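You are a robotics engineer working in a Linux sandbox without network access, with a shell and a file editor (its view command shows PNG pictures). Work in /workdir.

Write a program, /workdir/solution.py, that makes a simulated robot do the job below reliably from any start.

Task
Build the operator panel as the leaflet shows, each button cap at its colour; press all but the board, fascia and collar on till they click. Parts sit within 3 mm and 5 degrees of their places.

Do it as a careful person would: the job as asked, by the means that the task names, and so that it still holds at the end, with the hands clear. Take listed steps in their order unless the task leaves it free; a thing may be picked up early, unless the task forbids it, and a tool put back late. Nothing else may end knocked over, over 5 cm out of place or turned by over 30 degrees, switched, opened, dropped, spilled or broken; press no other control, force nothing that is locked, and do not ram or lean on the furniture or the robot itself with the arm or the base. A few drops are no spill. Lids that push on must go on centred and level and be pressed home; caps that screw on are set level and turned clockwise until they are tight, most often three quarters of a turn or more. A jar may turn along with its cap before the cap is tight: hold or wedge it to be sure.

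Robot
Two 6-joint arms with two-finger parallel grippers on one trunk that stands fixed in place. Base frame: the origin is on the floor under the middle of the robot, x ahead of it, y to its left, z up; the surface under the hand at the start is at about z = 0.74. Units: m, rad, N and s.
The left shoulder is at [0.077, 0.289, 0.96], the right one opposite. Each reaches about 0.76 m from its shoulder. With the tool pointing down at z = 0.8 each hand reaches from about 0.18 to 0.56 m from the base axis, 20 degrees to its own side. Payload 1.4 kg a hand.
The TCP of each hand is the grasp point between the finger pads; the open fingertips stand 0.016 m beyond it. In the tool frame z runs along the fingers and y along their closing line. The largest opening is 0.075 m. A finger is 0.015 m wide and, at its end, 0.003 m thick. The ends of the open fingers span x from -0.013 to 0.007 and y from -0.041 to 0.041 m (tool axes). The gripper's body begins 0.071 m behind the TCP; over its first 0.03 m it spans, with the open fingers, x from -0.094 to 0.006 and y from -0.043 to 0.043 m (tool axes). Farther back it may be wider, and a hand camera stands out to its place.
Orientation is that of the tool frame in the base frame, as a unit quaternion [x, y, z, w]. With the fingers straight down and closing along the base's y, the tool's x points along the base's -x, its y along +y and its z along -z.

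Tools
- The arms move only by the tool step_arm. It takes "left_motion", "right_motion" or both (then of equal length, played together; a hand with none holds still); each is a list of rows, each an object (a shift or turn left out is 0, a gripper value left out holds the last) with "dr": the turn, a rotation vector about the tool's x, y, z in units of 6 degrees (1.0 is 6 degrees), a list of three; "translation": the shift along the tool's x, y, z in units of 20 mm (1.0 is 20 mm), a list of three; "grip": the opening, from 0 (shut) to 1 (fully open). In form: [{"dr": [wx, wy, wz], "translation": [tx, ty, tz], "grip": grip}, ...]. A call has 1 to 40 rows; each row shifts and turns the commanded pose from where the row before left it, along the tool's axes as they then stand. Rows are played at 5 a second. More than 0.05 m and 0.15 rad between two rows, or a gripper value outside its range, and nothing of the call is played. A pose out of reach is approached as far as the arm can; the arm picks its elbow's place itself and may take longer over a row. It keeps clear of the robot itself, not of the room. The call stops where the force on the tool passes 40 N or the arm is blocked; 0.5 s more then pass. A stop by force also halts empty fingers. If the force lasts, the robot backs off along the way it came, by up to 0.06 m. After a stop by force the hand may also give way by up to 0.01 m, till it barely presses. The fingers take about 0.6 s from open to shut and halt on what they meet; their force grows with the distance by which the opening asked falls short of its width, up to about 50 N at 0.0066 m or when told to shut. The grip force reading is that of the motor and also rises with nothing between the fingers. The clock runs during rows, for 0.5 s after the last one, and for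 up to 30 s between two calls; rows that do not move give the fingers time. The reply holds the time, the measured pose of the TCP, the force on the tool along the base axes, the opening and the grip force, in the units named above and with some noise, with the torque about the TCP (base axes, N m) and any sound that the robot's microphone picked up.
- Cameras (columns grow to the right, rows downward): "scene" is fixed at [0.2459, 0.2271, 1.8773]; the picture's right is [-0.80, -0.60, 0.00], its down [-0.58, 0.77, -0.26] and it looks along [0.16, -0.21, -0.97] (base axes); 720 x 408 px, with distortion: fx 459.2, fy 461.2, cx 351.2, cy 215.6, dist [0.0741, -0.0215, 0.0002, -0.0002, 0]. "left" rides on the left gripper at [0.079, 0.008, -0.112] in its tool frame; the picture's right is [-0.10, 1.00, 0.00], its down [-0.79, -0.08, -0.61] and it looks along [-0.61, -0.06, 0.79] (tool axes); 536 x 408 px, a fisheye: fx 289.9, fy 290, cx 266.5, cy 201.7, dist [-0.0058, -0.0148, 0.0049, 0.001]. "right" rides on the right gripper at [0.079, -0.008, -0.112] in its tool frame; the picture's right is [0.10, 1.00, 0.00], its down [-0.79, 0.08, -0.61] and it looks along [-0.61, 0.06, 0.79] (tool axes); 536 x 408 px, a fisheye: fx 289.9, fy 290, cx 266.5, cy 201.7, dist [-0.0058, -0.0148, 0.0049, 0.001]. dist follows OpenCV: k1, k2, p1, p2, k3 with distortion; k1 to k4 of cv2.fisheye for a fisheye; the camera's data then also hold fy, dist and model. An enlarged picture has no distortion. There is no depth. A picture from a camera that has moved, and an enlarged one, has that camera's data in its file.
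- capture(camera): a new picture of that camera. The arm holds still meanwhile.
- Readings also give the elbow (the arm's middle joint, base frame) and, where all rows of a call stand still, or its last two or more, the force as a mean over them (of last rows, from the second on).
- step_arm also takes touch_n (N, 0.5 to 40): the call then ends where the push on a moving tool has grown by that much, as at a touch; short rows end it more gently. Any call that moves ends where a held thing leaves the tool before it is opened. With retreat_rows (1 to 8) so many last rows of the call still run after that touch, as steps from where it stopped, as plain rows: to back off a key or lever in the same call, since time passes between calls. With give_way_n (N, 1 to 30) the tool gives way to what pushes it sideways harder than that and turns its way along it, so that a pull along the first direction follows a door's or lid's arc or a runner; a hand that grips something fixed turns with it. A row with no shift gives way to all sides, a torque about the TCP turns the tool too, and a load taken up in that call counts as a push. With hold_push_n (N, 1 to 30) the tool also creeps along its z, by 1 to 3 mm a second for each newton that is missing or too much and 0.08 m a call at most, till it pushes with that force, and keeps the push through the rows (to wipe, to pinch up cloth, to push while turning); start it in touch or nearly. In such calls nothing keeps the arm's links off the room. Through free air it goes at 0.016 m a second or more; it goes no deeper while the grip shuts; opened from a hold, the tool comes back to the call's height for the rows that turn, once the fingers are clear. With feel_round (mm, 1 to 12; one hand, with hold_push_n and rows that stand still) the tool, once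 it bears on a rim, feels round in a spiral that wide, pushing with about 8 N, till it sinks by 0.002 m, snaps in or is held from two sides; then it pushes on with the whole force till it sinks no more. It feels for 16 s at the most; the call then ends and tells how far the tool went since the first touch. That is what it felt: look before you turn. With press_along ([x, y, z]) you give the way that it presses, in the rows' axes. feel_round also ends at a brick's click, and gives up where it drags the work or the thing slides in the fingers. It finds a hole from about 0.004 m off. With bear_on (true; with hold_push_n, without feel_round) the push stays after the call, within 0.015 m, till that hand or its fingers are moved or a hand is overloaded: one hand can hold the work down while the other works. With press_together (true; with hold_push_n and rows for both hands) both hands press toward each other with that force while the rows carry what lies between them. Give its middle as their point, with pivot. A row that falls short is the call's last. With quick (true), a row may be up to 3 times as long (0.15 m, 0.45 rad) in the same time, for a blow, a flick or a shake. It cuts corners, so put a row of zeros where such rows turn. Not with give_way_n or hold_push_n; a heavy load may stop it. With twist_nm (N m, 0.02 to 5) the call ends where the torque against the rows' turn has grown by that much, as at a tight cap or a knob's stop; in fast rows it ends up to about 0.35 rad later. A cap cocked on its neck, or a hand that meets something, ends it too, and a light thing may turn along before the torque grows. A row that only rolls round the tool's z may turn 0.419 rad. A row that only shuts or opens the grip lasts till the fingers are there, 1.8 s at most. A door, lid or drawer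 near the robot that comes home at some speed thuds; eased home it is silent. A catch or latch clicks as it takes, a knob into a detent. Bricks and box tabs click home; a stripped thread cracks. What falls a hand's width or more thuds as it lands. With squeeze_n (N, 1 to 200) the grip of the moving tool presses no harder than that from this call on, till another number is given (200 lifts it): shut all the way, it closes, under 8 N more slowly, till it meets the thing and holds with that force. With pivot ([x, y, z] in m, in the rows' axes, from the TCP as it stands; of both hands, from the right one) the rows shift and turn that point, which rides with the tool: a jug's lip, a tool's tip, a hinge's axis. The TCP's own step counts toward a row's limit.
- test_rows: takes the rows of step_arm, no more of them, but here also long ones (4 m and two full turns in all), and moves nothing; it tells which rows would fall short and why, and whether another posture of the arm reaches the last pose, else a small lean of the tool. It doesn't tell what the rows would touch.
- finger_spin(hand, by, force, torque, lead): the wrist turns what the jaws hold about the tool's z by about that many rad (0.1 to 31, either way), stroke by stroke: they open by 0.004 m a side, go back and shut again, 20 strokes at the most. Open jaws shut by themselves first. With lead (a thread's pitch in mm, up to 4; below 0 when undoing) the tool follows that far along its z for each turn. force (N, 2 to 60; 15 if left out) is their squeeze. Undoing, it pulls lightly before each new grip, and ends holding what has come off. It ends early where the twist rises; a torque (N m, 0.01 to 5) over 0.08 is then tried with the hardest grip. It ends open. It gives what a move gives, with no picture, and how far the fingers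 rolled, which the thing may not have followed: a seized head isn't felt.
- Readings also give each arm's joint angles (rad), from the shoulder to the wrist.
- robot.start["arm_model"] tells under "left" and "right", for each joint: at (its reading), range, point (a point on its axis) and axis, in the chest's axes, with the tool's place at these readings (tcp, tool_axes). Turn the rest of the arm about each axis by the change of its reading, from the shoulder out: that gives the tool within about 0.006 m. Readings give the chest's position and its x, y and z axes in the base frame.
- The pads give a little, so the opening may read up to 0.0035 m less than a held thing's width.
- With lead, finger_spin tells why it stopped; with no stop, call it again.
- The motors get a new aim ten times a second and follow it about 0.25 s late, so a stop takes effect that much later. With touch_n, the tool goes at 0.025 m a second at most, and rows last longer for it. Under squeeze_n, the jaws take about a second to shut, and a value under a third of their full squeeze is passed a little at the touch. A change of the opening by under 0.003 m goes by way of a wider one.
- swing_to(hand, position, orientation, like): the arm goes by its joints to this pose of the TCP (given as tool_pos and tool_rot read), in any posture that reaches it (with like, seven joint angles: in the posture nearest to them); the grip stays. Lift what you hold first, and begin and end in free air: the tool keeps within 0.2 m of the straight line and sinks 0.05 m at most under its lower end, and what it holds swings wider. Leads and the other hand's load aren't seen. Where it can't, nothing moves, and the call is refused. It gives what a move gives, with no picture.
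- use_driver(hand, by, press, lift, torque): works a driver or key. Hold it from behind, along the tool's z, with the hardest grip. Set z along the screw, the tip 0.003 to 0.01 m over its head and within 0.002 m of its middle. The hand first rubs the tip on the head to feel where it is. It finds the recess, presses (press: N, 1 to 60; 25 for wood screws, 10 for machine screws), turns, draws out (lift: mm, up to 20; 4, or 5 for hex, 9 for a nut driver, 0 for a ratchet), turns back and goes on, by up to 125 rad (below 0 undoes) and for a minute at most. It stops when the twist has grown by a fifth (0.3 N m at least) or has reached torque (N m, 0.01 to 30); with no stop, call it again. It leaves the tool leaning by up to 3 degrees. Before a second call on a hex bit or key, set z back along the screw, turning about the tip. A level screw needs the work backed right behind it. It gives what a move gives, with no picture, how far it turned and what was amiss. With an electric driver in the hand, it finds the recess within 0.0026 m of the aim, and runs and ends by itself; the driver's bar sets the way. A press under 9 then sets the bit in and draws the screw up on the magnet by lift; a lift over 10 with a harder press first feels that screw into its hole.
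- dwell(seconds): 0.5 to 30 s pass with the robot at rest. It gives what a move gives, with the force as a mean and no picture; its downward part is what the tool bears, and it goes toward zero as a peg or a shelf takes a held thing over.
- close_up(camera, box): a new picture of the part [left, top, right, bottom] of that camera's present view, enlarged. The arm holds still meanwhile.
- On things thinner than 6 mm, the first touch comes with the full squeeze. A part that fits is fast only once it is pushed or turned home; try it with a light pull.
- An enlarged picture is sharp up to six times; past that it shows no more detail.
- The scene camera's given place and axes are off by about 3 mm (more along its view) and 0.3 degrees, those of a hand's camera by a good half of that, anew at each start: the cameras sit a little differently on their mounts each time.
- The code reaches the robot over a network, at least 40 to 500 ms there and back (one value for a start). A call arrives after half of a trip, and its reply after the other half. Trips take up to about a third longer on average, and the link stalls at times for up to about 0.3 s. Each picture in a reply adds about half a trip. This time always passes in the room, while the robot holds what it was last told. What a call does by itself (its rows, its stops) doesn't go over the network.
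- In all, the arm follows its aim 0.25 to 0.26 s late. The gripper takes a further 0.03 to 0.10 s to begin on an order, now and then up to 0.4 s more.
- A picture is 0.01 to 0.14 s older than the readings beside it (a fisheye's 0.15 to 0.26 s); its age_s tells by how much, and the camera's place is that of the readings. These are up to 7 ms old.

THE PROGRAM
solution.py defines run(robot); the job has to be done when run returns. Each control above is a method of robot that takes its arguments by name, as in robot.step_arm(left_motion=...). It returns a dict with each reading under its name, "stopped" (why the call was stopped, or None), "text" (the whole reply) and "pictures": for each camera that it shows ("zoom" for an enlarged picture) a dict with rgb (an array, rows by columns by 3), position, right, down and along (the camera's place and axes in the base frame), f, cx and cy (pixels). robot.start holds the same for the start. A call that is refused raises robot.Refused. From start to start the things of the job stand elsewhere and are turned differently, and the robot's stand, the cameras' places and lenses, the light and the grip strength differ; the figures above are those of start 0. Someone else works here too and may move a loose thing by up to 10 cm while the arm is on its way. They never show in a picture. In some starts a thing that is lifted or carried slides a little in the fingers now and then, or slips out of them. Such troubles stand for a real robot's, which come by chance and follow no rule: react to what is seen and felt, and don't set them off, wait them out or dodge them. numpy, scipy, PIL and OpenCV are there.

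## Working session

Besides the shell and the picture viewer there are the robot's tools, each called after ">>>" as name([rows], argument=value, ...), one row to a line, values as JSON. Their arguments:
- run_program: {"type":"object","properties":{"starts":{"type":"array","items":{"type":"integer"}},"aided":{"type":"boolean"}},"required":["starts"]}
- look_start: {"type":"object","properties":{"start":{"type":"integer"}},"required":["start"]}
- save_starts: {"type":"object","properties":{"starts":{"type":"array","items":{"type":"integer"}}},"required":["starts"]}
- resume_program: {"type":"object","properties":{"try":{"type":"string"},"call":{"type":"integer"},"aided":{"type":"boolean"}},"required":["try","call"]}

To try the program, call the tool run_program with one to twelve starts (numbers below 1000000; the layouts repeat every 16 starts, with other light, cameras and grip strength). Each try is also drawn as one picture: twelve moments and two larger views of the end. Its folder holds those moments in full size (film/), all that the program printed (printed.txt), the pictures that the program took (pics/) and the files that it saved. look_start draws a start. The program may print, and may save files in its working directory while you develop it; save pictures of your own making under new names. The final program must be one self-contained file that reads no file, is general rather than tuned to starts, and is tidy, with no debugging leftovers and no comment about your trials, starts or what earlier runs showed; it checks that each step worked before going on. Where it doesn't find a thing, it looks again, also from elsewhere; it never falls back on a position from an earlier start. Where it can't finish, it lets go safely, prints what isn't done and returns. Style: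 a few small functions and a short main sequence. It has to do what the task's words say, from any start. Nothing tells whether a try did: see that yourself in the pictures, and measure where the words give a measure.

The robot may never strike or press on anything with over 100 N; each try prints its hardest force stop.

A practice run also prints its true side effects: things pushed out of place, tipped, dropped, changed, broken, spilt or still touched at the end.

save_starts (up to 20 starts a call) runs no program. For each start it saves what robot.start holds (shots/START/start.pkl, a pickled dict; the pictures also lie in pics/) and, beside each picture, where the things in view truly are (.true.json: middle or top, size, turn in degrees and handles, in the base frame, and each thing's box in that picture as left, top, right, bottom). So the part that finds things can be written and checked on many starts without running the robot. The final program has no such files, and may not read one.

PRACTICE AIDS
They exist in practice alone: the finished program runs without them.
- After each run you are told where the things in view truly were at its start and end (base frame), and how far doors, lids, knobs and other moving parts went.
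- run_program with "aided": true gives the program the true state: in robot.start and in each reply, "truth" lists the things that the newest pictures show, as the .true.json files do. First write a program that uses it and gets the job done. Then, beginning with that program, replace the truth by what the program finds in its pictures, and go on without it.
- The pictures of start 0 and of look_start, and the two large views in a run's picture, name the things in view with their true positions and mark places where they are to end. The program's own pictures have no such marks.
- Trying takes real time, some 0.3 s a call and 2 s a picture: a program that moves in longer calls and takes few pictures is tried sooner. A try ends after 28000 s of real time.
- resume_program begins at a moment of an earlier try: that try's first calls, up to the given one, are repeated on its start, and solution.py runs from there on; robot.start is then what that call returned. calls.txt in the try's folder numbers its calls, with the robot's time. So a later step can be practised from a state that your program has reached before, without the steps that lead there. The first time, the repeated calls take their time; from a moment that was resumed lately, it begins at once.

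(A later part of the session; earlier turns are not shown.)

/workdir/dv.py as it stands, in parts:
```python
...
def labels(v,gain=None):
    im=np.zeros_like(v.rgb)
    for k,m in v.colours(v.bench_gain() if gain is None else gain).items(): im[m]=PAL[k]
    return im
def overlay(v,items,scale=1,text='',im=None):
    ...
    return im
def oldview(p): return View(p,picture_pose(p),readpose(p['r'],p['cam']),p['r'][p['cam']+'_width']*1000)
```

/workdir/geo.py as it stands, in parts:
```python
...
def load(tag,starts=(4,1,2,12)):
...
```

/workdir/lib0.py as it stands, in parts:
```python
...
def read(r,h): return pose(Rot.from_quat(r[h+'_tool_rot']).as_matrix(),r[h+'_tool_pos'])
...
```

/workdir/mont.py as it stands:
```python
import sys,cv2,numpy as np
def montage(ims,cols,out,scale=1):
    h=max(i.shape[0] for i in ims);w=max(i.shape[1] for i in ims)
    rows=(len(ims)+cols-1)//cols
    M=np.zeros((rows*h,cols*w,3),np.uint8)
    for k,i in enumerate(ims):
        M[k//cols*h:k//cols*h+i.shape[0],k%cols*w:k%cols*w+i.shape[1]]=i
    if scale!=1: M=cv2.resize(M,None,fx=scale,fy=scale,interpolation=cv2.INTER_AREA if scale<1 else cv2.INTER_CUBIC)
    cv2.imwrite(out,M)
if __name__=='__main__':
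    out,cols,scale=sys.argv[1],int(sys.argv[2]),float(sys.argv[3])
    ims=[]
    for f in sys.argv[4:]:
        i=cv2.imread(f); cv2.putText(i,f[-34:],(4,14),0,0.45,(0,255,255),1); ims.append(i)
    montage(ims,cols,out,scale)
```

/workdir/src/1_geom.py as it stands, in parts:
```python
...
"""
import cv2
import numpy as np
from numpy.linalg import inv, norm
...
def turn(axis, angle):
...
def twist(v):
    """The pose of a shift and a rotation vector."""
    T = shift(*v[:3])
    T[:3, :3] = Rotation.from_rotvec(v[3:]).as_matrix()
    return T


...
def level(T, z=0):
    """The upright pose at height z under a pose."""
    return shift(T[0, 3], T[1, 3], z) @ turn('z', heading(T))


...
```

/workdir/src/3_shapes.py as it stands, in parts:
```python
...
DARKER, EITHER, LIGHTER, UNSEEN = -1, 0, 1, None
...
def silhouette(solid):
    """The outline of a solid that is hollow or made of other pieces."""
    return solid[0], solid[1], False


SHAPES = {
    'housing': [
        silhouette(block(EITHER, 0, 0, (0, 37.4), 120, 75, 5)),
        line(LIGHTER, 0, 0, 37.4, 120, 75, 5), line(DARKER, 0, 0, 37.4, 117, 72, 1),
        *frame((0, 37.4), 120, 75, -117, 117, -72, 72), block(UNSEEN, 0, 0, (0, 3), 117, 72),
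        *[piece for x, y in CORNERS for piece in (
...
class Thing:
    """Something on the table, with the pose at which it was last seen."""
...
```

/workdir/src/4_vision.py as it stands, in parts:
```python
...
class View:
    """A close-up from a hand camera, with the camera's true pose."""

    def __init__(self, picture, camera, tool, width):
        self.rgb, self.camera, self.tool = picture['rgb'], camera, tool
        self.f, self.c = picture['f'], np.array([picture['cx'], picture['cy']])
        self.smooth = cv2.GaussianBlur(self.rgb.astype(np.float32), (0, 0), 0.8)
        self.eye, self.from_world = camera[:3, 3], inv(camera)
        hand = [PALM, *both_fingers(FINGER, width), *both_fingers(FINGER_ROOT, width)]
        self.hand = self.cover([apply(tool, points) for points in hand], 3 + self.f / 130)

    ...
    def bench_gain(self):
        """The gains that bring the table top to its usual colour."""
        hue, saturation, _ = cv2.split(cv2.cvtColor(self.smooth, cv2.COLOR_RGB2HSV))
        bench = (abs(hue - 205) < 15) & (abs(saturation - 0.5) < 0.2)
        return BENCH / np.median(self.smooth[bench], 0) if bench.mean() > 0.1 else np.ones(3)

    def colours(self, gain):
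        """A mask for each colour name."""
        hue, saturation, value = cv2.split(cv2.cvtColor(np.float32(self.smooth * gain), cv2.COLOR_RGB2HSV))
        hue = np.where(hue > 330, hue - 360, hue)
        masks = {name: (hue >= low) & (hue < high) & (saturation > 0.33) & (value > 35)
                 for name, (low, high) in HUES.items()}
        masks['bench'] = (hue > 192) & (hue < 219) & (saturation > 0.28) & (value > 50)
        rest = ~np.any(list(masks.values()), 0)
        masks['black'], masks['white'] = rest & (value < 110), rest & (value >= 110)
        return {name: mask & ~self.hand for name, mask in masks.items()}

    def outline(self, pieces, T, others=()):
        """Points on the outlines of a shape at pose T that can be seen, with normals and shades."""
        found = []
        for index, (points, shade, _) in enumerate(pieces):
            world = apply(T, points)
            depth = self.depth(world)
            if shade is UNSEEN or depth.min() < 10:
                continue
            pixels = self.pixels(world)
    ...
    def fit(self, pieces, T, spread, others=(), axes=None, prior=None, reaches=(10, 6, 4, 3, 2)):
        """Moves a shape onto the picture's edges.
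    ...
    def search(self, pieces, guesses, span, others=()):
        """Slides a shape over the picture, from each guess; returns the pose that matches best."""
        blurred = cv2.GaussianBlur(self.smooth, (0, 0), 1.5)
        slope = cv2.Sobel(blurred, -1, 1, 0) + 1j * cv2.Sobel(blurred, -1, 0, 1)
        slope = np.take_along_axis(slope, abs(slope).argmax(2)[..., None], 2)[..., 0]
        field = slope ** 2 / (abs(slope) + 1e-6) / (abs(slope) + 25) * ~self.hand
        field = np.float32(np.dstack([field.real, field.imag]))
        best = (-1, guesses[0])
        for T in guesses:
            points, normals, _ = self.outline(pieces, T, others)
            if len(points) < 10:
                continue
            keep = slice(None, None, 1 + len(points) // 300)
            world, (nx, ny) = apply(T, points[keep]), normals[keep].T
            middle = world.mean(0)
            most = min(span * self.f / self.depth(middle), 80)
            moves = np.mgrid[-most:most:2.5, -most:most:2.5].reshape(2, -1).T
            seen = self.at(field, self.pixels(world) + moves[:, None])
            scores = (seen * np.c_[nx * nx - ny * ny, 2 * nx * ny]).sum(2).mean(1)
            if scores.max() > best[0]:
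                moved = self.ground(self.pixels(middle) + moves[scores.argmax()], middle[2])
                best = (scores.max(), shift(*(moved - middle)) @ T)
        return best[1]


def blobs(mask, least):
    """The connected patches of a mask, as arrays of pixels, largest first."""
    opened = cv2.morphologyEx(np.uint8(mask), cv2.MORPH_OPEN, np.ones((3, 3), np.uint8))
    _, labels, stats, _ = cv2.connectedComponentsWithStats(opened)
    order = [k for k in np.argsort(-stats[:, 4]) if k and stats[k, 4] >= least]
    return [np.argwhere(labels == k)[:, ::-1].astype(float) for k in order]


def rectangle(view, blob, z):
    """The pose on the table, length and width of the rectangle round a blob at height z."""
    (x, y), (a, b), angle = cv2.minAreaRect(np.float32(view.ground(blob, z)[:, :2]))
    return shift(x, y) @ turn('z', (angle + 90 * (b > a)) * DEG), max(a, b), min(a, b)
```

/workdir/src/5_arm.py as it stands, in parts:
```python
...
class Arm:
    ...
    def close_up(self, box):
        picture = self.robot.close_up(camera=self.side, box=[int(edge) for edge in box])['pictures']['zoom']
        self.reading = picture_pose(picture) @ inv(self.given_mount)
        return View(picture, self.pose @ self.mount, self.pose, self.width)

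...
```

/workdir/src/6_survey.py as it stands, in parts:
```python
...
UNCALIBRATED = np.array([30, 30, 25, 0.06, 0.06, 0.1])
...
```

>>> run_program(starts=[3,7,13,6], aided=true)

```text
start 3: the program ran to its end; ended at 137 s after 171 calls; force stops 0; side effects: none; picture: runs/010_start3/film.png
truly, at the start (base frame, m): green circuit board middle [0.627, 0.417, 0.767], turned -159.0 degrees; black fascia middle [0.519, -0.226, 0.747], turned 82.0 degrees; yellow collar middle [0.275, -0.304, 0.744], turned 46.0 degrees; orange relay middle [0.604, 0.084, 0.749], turned 26.0 degrees; orange relay middle [0.281, 0.169, 0.749], turned -78.0 degrees; blue screen middle [0.459, 0.303, 0.747], turned -29.0 degrees; grey push rivet middle [0.406, 0.2, 0.753], turned 101.0 degrees; grey push rivet middle [0.281, 0.254, 0.753], turned -63.0 degrees; grey push rivet middle [0.267, 0.063, 0.753], turned -21.0 degrees; grey push rivet middle [0.628, 0.137, 0.753], turned -120.0 degrees; white glass window middle [0.434, 0.516, 0.747], turned 118.0 degrees; green button cap middle [0.369, -0.298, 0.748], turned -85.0 degrees; blue button cap middle [0.271, -0.414, 0.748], turned 60.0 degrees; white button cap middle [0.388, -0.155, 0.748], turned 11.0 degrees; orange button cap middle [0.328, -0.232, 0.748], turned 24.0 degrees; yellow button cap middle [0.41, -0.403, 0.748], turned 48.0 degrees
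truly, at the end (base frame, m): green circuit board middle [0.627, 0.417, 0.767], turned -159.0 degrees; black fascia middle [0.519, -0.226, 0.747], turned 82.0 degrees; yellow collar middle [0.275, -0.304, 0.744], turned 46.0 degrees; orange relay middle [0.604, 0.084, 0.749], turned 26.0 degrees; orange relay middle [0.281, 0.169, 0.749], turned -78.0 degrees; blue screen middle [0.459, 0.303, 0.747], turned -29.0 degrees; grey push rivet middle [0.406, 0.2, 0.753], turned 101.0 degrees; grey push rivet middle [0.281, 0.254, 0.753], turned -63.0 degrees; grey push rivet middle [0.267, 0.063, 0.753], turned -21.0 degrees; grey push rivet middle [0.628, 0.137, 0.753], turned -120.0 degrees; white glass window middle [0.434, 0.516, 0.747], turned 118.0 degrees; green button cap middle [0.369, -0.298, 0.748], turned -85.0 degrees; blue button cap middle [0.271, -0.414, 0.748], turned 60.0 degrees; white button cap middle [0.388, -0.155, 0.748], turned 11.0 degrees; orange button cap middle [0.328, -0.232, 0.748], turned 24.0 degrees; yellow button cap middle [0.41, -0.403, 0.748], turned 48.0 degrees
left 7 [0.43 0.33 0.19 0.11 0.17 0.1 ]
right 9 [0.31 0.44 0.24 0.12 0.06 0.11]
calls 171 real 312 wait 307

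start 7: the program ran to its end; ended at 232 s after 189 calls; force stops 0; side effects: none; picture: runs/010_start7/film.png
truly, at the start (base frame, m): green circuit board middle [0.592, 0.387, 0.767], turned 98.0 degrees; black fascia middle [0.651, -0.253, 0.747], turned -70.0 degrees; yellow collar middle [0.378, -0.435, 0.744], turned -61.0 degrees; orange relay middle [0.388, 0.2, 0.749], turned -155.0 degrees; orange relay middle [0.413, 0.106, 0.749], turned -148.0 degrees; blue screen middle [0.66, 0.134, 0.747], turned -99.0 degrees; grey push rivet middle [0.408, 0.398, 0.753], turned -38.0 degrees; grey push rivet middle [0.378, -0.203, 0.753], turned -159.0 degrees; grey push rivet middle [0.472, 0.214, 0.753], turned -121.0 degrees; grey push rivet middle [0.4, -0.263, 0.753], turned 159.0 degrees; white glass window middle [0.393, 0.257, 0.747], turned 175.0 degrees; green button cap middle [0.417, -0.365, 0.748], turned 60.0 degrees; blue button cap middle [0.349, -0.306, 0.748], turned -175.0 degrees; white button cap middle [0.384, -0.082, 0.748], turned -29.0 degrees; orange button cap middle [0.365, -0.162, 0.748], turned -1.0 degrees; yellow button cap middle [0.413, -0.227, 0.748], turned -86.0 degrees
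truly, at the end (base frame, m): green circuit board middle [0.592, 0.387, 0.767], turned 98.0 degrees; black fascia middle [0.651, -0.253, 0.747], turned -70.0 degrees; yellow collar middle [0.378, -0.435, 0.744], turned -61.0 degrees; orange relay middle [0.388, 0.2, 0.749], turned -155.0 degrees; orange relay middle [0.413, 0.106, 0.749], turned -148.0 degrees; blue screen middle [0.66, 0.134, 0.747], turned -99.0 degrees; grey push rivet middle [0.408, 0.398, 0.753], turned -38.0 degrees; grey push rivet middle [0.378, -0.203, 0.753], turned -159.0 degrees; grey push rivet middle [0.472, 0.214, 0.753], turned -121.0 degrees; grey push rivet middle [0.4, -0.263, 0.753], turned 159.0 degrees; white glass window middle [0.393, 0.257, 0.747], turned 175.0 degrees; green button cap middle [0.417, -0.365, 0.748], turned 60.0 degrees; blue button cap middle [0.349, -0.306, 0.748], turned -175.0 degrees; white button cap middle [0.384, -0.082, 0.748], turned -29.0 degrees; orange button cap middle [0.365, -0.162, 0.748], turned -1.0 degrees; yellow button cap middle [0.413, -0.227, 0.748], turned -86.0 degrees
left 9 [0.34 0.38 0.31 0.12 0.05 0.05]
right 9 [0.83 0.39 0.36 0.11 0.08 0.1 ]
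calls 189 real 385 wait 381

start 13: the program ran to its end; ended at 179 s after 220 calls; force stops 0; side effects: none; picture: runs/010_start13/film.png
truly, at the start (base frame, m): green circuit board middle [0.741, 0.468, 0.767], turned -60.0 degrees; black fascia middle [0.688, -0.14, 0.747], turned 74.0 degrees; yellow collar middle [0.417, 0.167, 0.744], turned -162.0 degrees; orange relay middle [0.52, 0.364, 0.749], turned -72.0 degrees; orange relay middle [0.466, 0.517, 0.749], turned -82.0 degrees; blue screen middle [0.512, 0.434, 0.747], turned 89.0 degrees; grey push rivet middle [0.477, 0.273, 0.753], turned 111.0 degrees; grey push rivet middle [0.416, -0.061, 0.753], turned -84.0 degrees; grey push rivet middle [0.577, 0.346, 0.753], turned -159.0 degrees; grey push rivet middle [0.461, 0.022, 0.753], turned 162.0 degrees; white glass window middle [0.426, 0.388, 0.747], turned 102.0 degrees; green button cap middle [0.546, -0.271, 0.748], turned 108.0 degrees; blue button cap middle [0.437, -0.314, 0.748], turned -35.0 degrees; white button cap middle [0.505, -0.02, 0.748], turned 103.0 degrees; orange button cap middle [0.526, -0.148, 0.748], turned 108.0 degrees; yellow button cap middle [0.45, -0.14, 0.748], turned -87.0 degrees
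truly, at the end (base frame, m): green circuit board middle [0.741, 0.468, 0.767], turned -60.0 degrees; black fascia middle [0.688, -0.14, 0.747], turned 74.0 degrees; yellow collar middle [0.417, 0.167, 0.744], turned -162.0 degrees; orange relay middle [0.52, 0.364, 0.749], turned -72.0 degrees; orange relay middle [0.466, 0.517, 0.749], turned -82.0 degrees; blue screen middle [0.512, 0.434, 0.747], turned 89.0 degrees; grey push rivet middle [0.477, 0.273, 0.753], turned 111.0 degrees; grey push rivet middle [0.416, -0.061, 0.753], turned -84.0 degrees; grey push rivet middle [0.577, 0.346, 0.753], turned -159.0 degrees; grey push rivet middle [0.461, 0.022, 0.753], turned 162.0 degrees; white glass window middle [0.426, 0.388, 0.747], turned 102.0 degrees; green button cap middle [0.546, -0.271, 0.748], turned 108.0 degrees; blue button cap middle [0.437, -0.314, 0.748], turned -35.0 degrees; white button cap middle [0.505, -0.02, 0.748], turned 103.0 degrees; orange button cap middle [0.526, -0.148, 0.748], turned 108.0 degrees; yellow button cap middle [0.45, -0.14, 0.748], turned -87.0 degrees
left 9 [0.59 0.36 0.34 0.11 0.13 0.09]
right 9 [0.87 0.81 0.67 0.2  0.1  0.1 ]
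calls 220 real 373 wait 368

start 6: the program ran to its end; ended at 42 s after 30 calls; force stops 0; side effects: none; picture: runs/010_start6/film.png
truly, at the start (base frame, m): green circuit board middle [0.659, 0.342, 0.767], turned -178.0 degrees; black fascia middle [0.643, -0.315, 0.747], turned -100.0 degrees; yellow collar middle [0.359, -0.383, 0.744], turned 103.0 degrees; orange relay middle [0.378, 0.229, 0.749], turned 98.0 degrees; orange relay middle [0.46, 0.022, 0.749], turned -121.0 degrees; blue screen middle [0.473, 0.379, 0.747], turned 47.0 degrees; grey push rivet middle [0.519, 0.145, 0.753], turned 42.0 degrees; grey push rivet middle [0.574, 0.201, 0.753], turned -3.0 degrees; grey push rivet middle [0.44, 0.222, 0.753], turned 69.0 degrees; grey push rivet middle [0.714, 0.023, 0.753], turned 127.0 degrees; white glass window middle [0.443, 0.167, 0.747], turned 175.0 degrees; green button cap middle [0.442, -0.209, 0.748], turned -177.0 degrees; blue button cap middle [0.518, -0.359, 0.748], turned 163.0 degrees; white button cap middle [0.518, -0.18, 0.748], turned 132.0 degrees; orange button cap middle [0.517, -0.269, 0.748], turned 30.0 degrees; yellow button cap middle [0.461, -0.414, 0.748], turned -8.0 degrees
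truly, at the end (base frame, m): green circuit board middle [0.659, 0.342, 0.767], turned -178.0 degrees; black fascia middle [0.643, -0.315, 0.747], turned -100.0 degrees; yellow collar middle [0.359, -0.383, 0.744], turned 103.0 degrees; orange relay middle [0.378, 0.229, 0.749], turned 98.0 degrees; orange relay middle [0.46, 0.022, 0.749], turned -121.0 degrees; blue screen middle [0.473, 0.379, 0.747], turned 47.0 degrees; grey push rivet middle [0.519, 0.145, 0.753], turned 42.0 degrees; grey push rivet middle [0.574, 0.201, 0.753], turned -3.0 degrees; grey push rivet middle [0.44, 0.222, 0.753], turned 69.0 degrees; grey push rivet middle [0.714, 0.023, 0.753], turned 127.0 degrees; white glass window middle [0.443, 0.167, 0.747], turned 175.0 degrees; green button cap middle [0.442, -0.209, 0.748], turned -177.0 degrees; blue button cap middle [0.518, -0.359, 0.748], turned 163.0 degrees; white button cap middle [0.518, -0.18, 0.748], turned 132.0 degrees; orange button cap middle [0.517, -0.269, 0.748], turned 30.0 degrees; yellow button cap middle [0.461, -0.414, 0.748], turned -8.0 degrees
Traceback (most recent call last):
  File "solution.py", line 707, in run
    try: experiment(REC)
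         ~~~~~~~~~~^^^^^
  File "solution.py", line 715, in experiment
    housing=find_housing(a,housing);calibrate(a,housing)
                                    ~~~~~~~~~^^^^^^^^^^^
  File "solution.py", line 672, in calibrate
    raise Trouble(f'the {arm.side} arm could not be calibrated')
<run_path>.Trouble: the left arm could not be calibrated
calls 30 real 73 wait 70
```

```bash
cd /workdir; cat >> dv.py <<'E'
class Run:
    def __init__(s,name):
        s.dir=glob.glob(f'/workdir/runs/{name}')[0];s.d=pickle.load(open(s.dir+'/rec.pkl','rb'));s.views={v['n']:v for v in s.d['views']};s.fits=s.d['fits'];s.calls=s.d['calls']
    def view(s,n):
        r=s.views[n];rgb=cv2.imread(f"{s.dir}/pics/{n:03d}_zoom.png")[:,:,::-1].copy()
        v=View(dict(r,rgb=rgb),r['camera'],r['tool'],r['width']);v.rec=r;v.gain=r['gain'];v.n=n;return v
    def show(s,ns,cols=4,scale=.8,out='v/a.png',last=False):
        ims=[]
        for n in ns:
            v=s.view(n);F=[f for f in s.fits if f['n']==n];by={}
            for f in F:
                if f['q']>=by.get(f['kind'],{'q':-1})['q'] or last: by[f['kind']]=f
            ims.append(overlay(v,[(f['pieces'] or SHAPES[f['kind']],f['T'],[Thing(*o) for o in f['others']]) for f in by.values()],text='%d %s %s\n'%(n,v.rec['side'],v.rec['caller'])+'\n'.join('%s %.2f'%(f['kind'],f['q']) for f in by.values())))
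        montage(ims,cols,out,scale)
E
python - <<'E'
from dv import *
r=Run('010_start6');print([(f['n'],round(f['q'],2)) for f in r.fits]);r.show(list(r.views)[:12],4,.7)
E
```

```text
[(4, np.float64(0.45)), (4, np.float64(0.35)), (6, np.float64(0.41)), (10, np.float64(0.42)), (12, np.float64(0.45)), (14, np.float64(0.81)), (16, np.float64(0.51)), (18, np.float64(0.46)), (20, np.float64(0.31)), (22, np.float64(0.15)), (24, np.float64(0.31)), (26, np.float64(1.0)), (28, np.float64(0.98)), (30, np.float64(0.83))][ WARN:0@0.251] global loadsave.cpp:275 findDecoder imread_('/workdir/runs/010_start6/pics/004_zoom.png'): can't open/read file: check file path/integrity
Traceback (most recent call last):
  File "<stdin>", line 2, in <module>
  File "/workdir/dv.py", line 32, in show
    v=s.view(n);F=[f for f in s.fits if f['n']==n];by={}
  File "/workdir/dv.py", line 27, in view
    r=s.views[n];rgb=cv2.imread(f"{s.dir}/pics/{n:03d}_zoom.png")[:,:,::-1].copy()
                     ~~~~~~~~~~~~~~~~~~~~~~~~~~~~~~~~~~~~~~~~~~~~^^^^^^^^^^
TypeError: 'NoneType' object is not subscriptable
```

View /workdir/v/a.png

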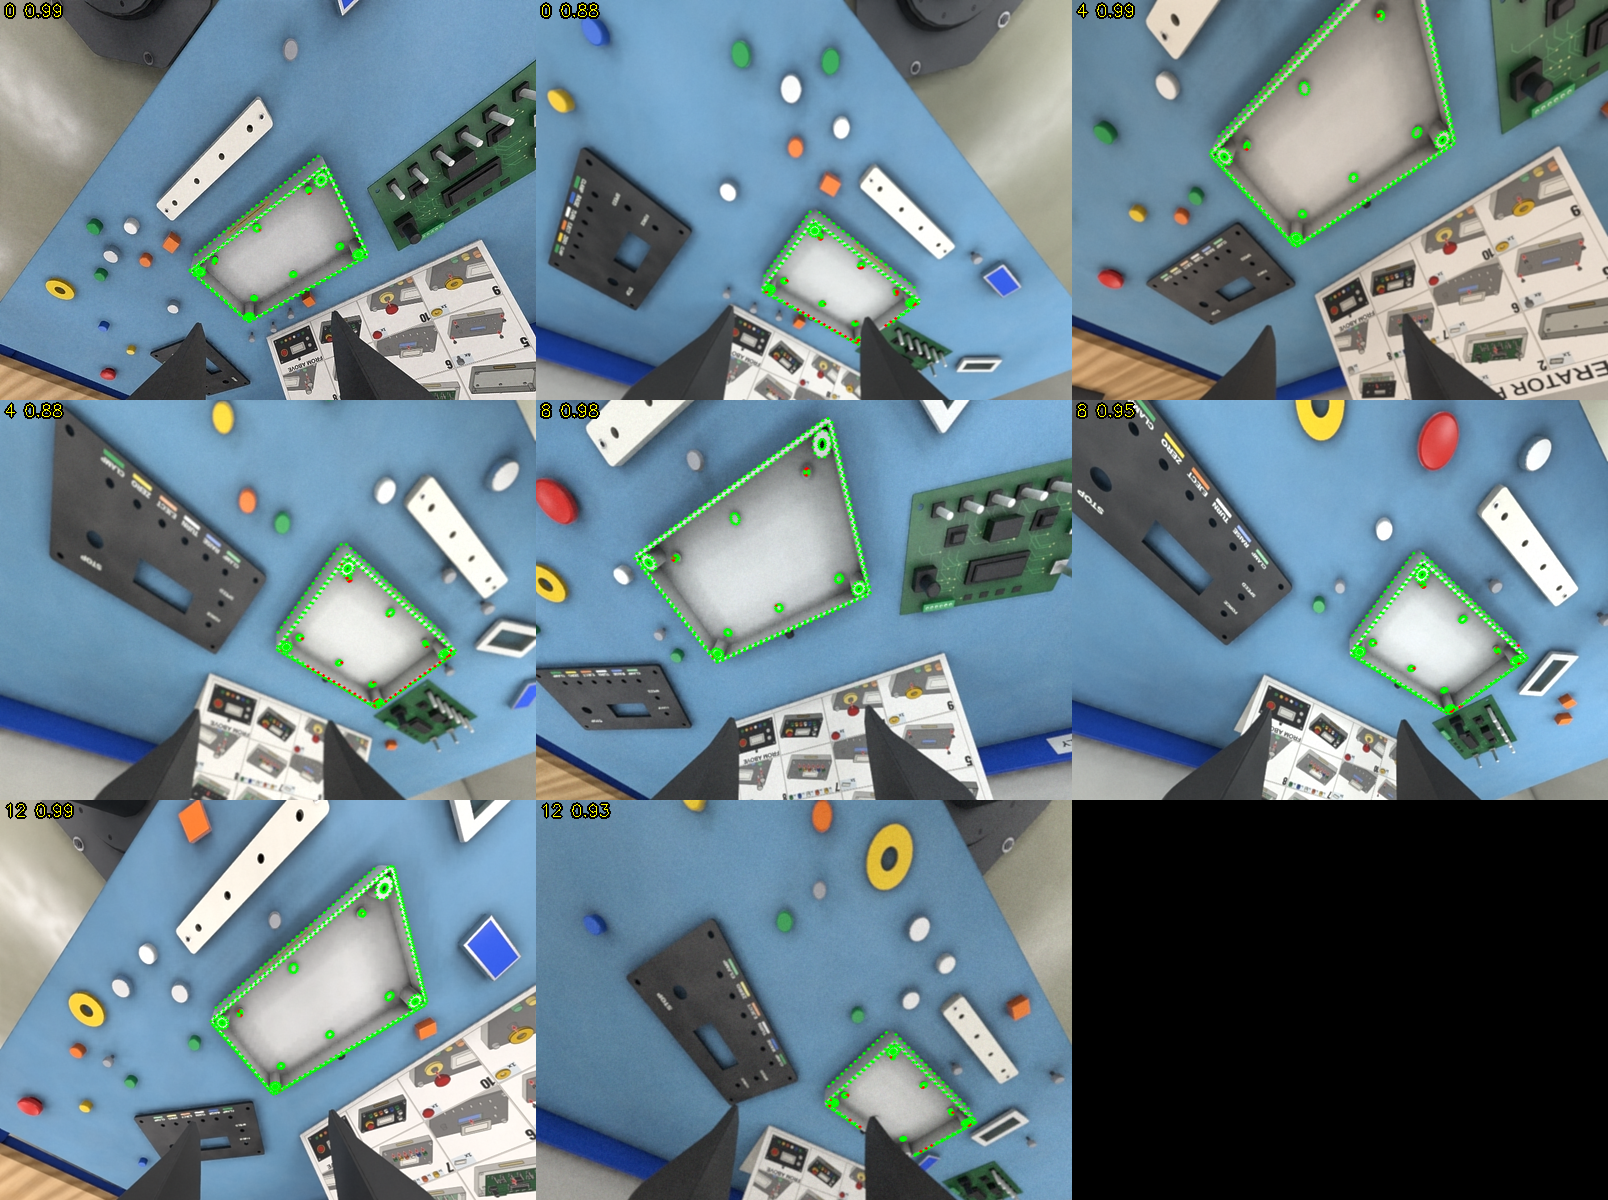

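```bash
cd /workdir; ls runs/010_start6/pics | tr '\n' ' '; head -8 runs/010_start6/calls.txt | cut -c1-200; cat runs/010_start6/pics/*_zoom.json | head -c 700
```

```text
000_left.json 000_left.png 000_right.json 000_right.png 000_scene.json 000_scene.png 005_zoom.json 005_zoom.png 008_zoom.json 008_zoom.png 010_zoom.json 010_zoom.png 012_zoom.json 012_zoom.png 015_zoom.json 015_zoom.png 017_zoom.json 017_zoom.png 020_zoom.json 020_zoom.png 022_zoom.json 022_zoom.png 024_zoom.json 024_zoom.png 027_zoom.json 027_zoom.png 029_zoom.json 029_zoom.png 032_zoom.json 032_zoom.png 035_zoom.json 035_zoom.png 037_zoom.json 037_zoom.png 1 3.1 s step_arm
2 5.4 s step_arm
3 9.0 s step_arm
4 9.2 s close_up
5 10.8 s step_arm
6 11.0 s close_up
7 13.0 s step_arm
8 13.2 s close_up
{"position": [0.2862, 0.1706, 1.1332], "right": [0.5802, 0.8142, 0.0217], "down": [0.4801, -0.3634, 0.7984], "along": [0.658, -0.4527, -0.6017], "f": 259.1, "cx": 264.6, "cy": 348.4, "age_s": 0.161}{"position": [0.3179, 0.1589, 1.1125], "right": [0.5762, 0.8162, 0.0434], "down": [0.3531, -0.2964, 0.8874], "along": [0.7371, -0.496, -0.459], "f": 259.1, "cx": 264.6, "cy": 348.4, "age_s": 0.18}{"position": [0.2293, 0.1719, 1.11], "right": [0.7095, 0.7047, 0.004], "down": [0.5184, -0.5259, 0.6743], "along": [0.4773, -0.4763, -0.7385], "f": 259.1, "cx": 264.6, "cy": 348.4, "age_s": 0.183}{"position": [0.2612, 0.1082, 1.1109], "right": [0.7681, 0.6385, 0.0485], "down": [0.2626, -0.3833, 0.8855], "
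```

```bash
cd /workdir; python - <<'E'
s=open('dv.py').read()
s=s.replace("s.calls=s.d['calls']\n","s.calls=s.d['calls']\n        fs=sorted(glob.glob(s.dir+'/pics/*_zoom.png'),key=lambda f:int(f.split('/')[-1].split('_')[0]));s.files=dict(zip(list(s.views)[::-1],fs[::-1]))\n")
s=s.replace('f"{s.dir}/pics/{n:03d}_zoom.png"','s.files[n]')
open('dv.py','w').write(s)
E
python - <<'E'
from dv import *
r=Run('010_start6');print(len(r.files),len(r.views));r.show(list(r.views)[:12],4,.7)
E
```

```text
14 14
```

View /workdir/v/a.png

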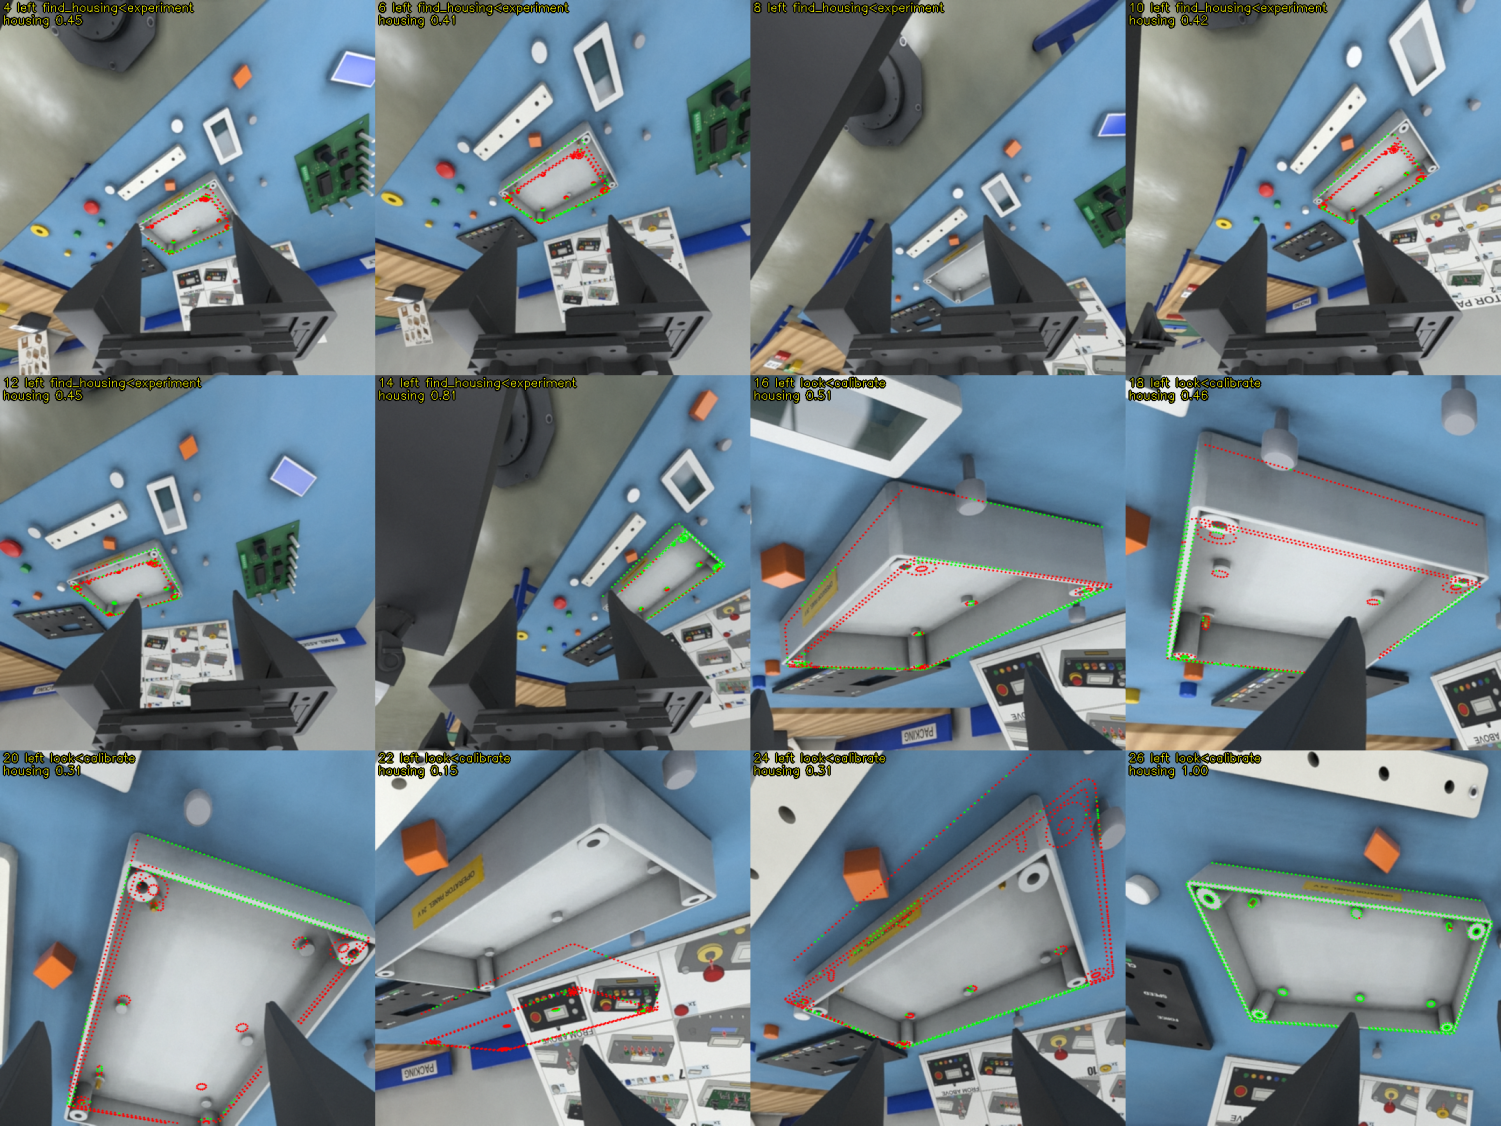

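```bash
cd /workdir; python - <<'E'
s=open('src/4_vision.py').read()
s=s.replace('''    def __init__(self, picture, camera, tool, width):
        self.rgb, self.camera, self.tool = picture['rgb'], camera, tool
''','''    def __init__(self, picture, camera, tool, width, gain):
        self.rgb, self.camera, self.tool, self.gain = picture['rgb'], camera, tool, gain
''')
s=s.replace('''    def colours(self, gain):
        """A mask for each colour name."""
        hue, saturation, value = cv2.split(cv2.cvtColor(np.float32(self.smooth * gain), cv2.COLOR_RGB2HSV))''','''    @cached_property
    def colours(self):
        """A mask for each colour name."""
        hue, saturation, value = cv2.split(cv2.cvtColor(np.float32(self.smooth * self.gain), cv2.COLOR_RGB2HSV))''')
s=s.replace('''    def outline(self, pieces''','''    @cached_property
    def stencil(self):
        """The same view with a light table and everything else dark."""
        other = copy(self)
        other.smooth = cv2.GaussianBlur(np.float32(np.dstack([self.colours['bench']] * 3)) * 100, (0, 0), 1.2)
        return other

    def outline(self, pieces''')
s=s.replace('''        return best[1]

''','''        return best[1]

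    def locate(self, pieces, guess, spread, span, others=(), tries=6):
        """Fits a shape that stands on the table from a rough guess, first by its silhouette."""
        body = [(pieces[0][0], DARKER, True)]
        jitter = np.random.default_rng(0).normal(size=(tries, 6)) * np.minimum(spread, (0, 0, 99, 1, 1, 0.1))
        best = (guess, 0, None)
        for k in range(tries):
            T = self.stencil.search(body, [guess @ twist(jitter[k] * 0.7 * (k > 0))], span, others)
            T = self.stencil.fit(body, T, spread, others, prior=guess, reaches=(30, 20, 12, 8))[0]
            best = max(best, self.fit(pieces, T, spread, others, prior=guess), key=lambda found: found[1])
            if best[1] > 0.85:
                break
        return best

''')
open('src/4_vision.py','w').write(s)
s=open('src/1_geom.py').read()
s=s.replace('import cv2\n','from copy import copy\nfrom functools import cached_property\n\nimport cv2\n')
open('src/1_geom.py','w').write(s)
s=open('src/5_arm.py').read()
s=s.replace("self.pose, self.width)","self.pose, self.width, self.gain)")
open('src/5_arm.py','w').write(s)
s=open('dv.py').read()
s=s.replace("r['width']);v.rec","r['width'],r['gain']);v.rec").replace("v.colours(v.bench_gain() if gain is None else gain)","v.colours").replace("_width']*1000)","_width']*1000,np.ones(3))")
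open('dv.py','w').write(s)
E
cat > t1.py <<'E'
from dv import *
import time
for s in (6,3,7,13):
    r=Run(f'010_start{s}');out=[];t0=time.time()
    for n,rec in r.views.items():
        v=r.view(n)
        if 'find_h' in rec['caller']:
            v.gain=v.bench_gain();q=0
            for b in blobs(v.colours['white'],1500):
                T,L,W=rectangle(v,b,19)
                if 200<L<360 and 120<W<260: q=max(q,v.locate(SHAPES['housing'],T@turn('z',np.pi*(T[0,1]<0)),UNCALIBRATED,20)[1])
            out.append('F%.2f'%q)
        if 'calib' in rec['caller']:
            f=[f for f in r.fits if f['n']==n][0]
            H=r.d['housing'] if 'housing' in r.d else level([f for f in r.fits if f['n']==14][0]['T'])
            out.append('%.2f>%.2f'%(f['q'],v.locate(SHAPES['housing'],H,UNCALIBRATED,30)[1]))
    print(s,' '.join(out),'%.1fs'%(time.time()-t0))
E
python t1.py
```

```text
6 F0.88 F0.91 F0.00 F0.94 F0.89 F0.94 0.51>0.90 0.46>0.90 0.31>0.99 0.15>0.42 0.31>0.97 1.00>1.00 0.98>0.98 0.83>0.83 1.8s
3 F0.98 0.60>0.88 0.99>0.99 0.92>0.92 0.96>0.96 0.99>0.99 0.99>0.99 0.98>0.98 0.34>0.31 F0.96 1.00>1.00 1.00>1.00 0.96>0.96 0.88>0.88 1.00>1.00 0.88>0.88 0.98>0.98 0.90>0.90 2.4s
7 F0.92 0.97>0.97 0.99>0.99 0.82>0.82 0.94>0.94 1.00>0.99 0.97>0.97 0.97>0.97 0.85>0.85 F0.93 1.00>1.00 1.00>1.00 0.80>0.80 0.99>0.99 0.81>0.81 0.89>0.89 0.94>0.93 0.99>0.99 2.9s
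13 F0.96 0.99>0.99 0.98>0.98 0.91>0.91 0.80>0.80 0.97>0.97 0.99>0.99 0.99>0.99 0.85>0.85 F0.85 1.00>1.00 0.94>0.94 0.86>0.86 0.86>0.86 0.99>0.99 0.98>0.98 0.89>0.89 0.99>0.99 2.4s
```

```bash
cd /workdir; python - <<'E'
from dv import *
ims=[]
for s in (3,7,13):
    r=Run(f'010_start{s}')
    ims+=[r.view(n).rgb[:,:,::-1] for n,v in r.views.items() if v['tag']=='near' and 'spot' in v]
print(len(ims));montage(ims[:48],8,'v/a.png',.44)
E
```

```text
69
```

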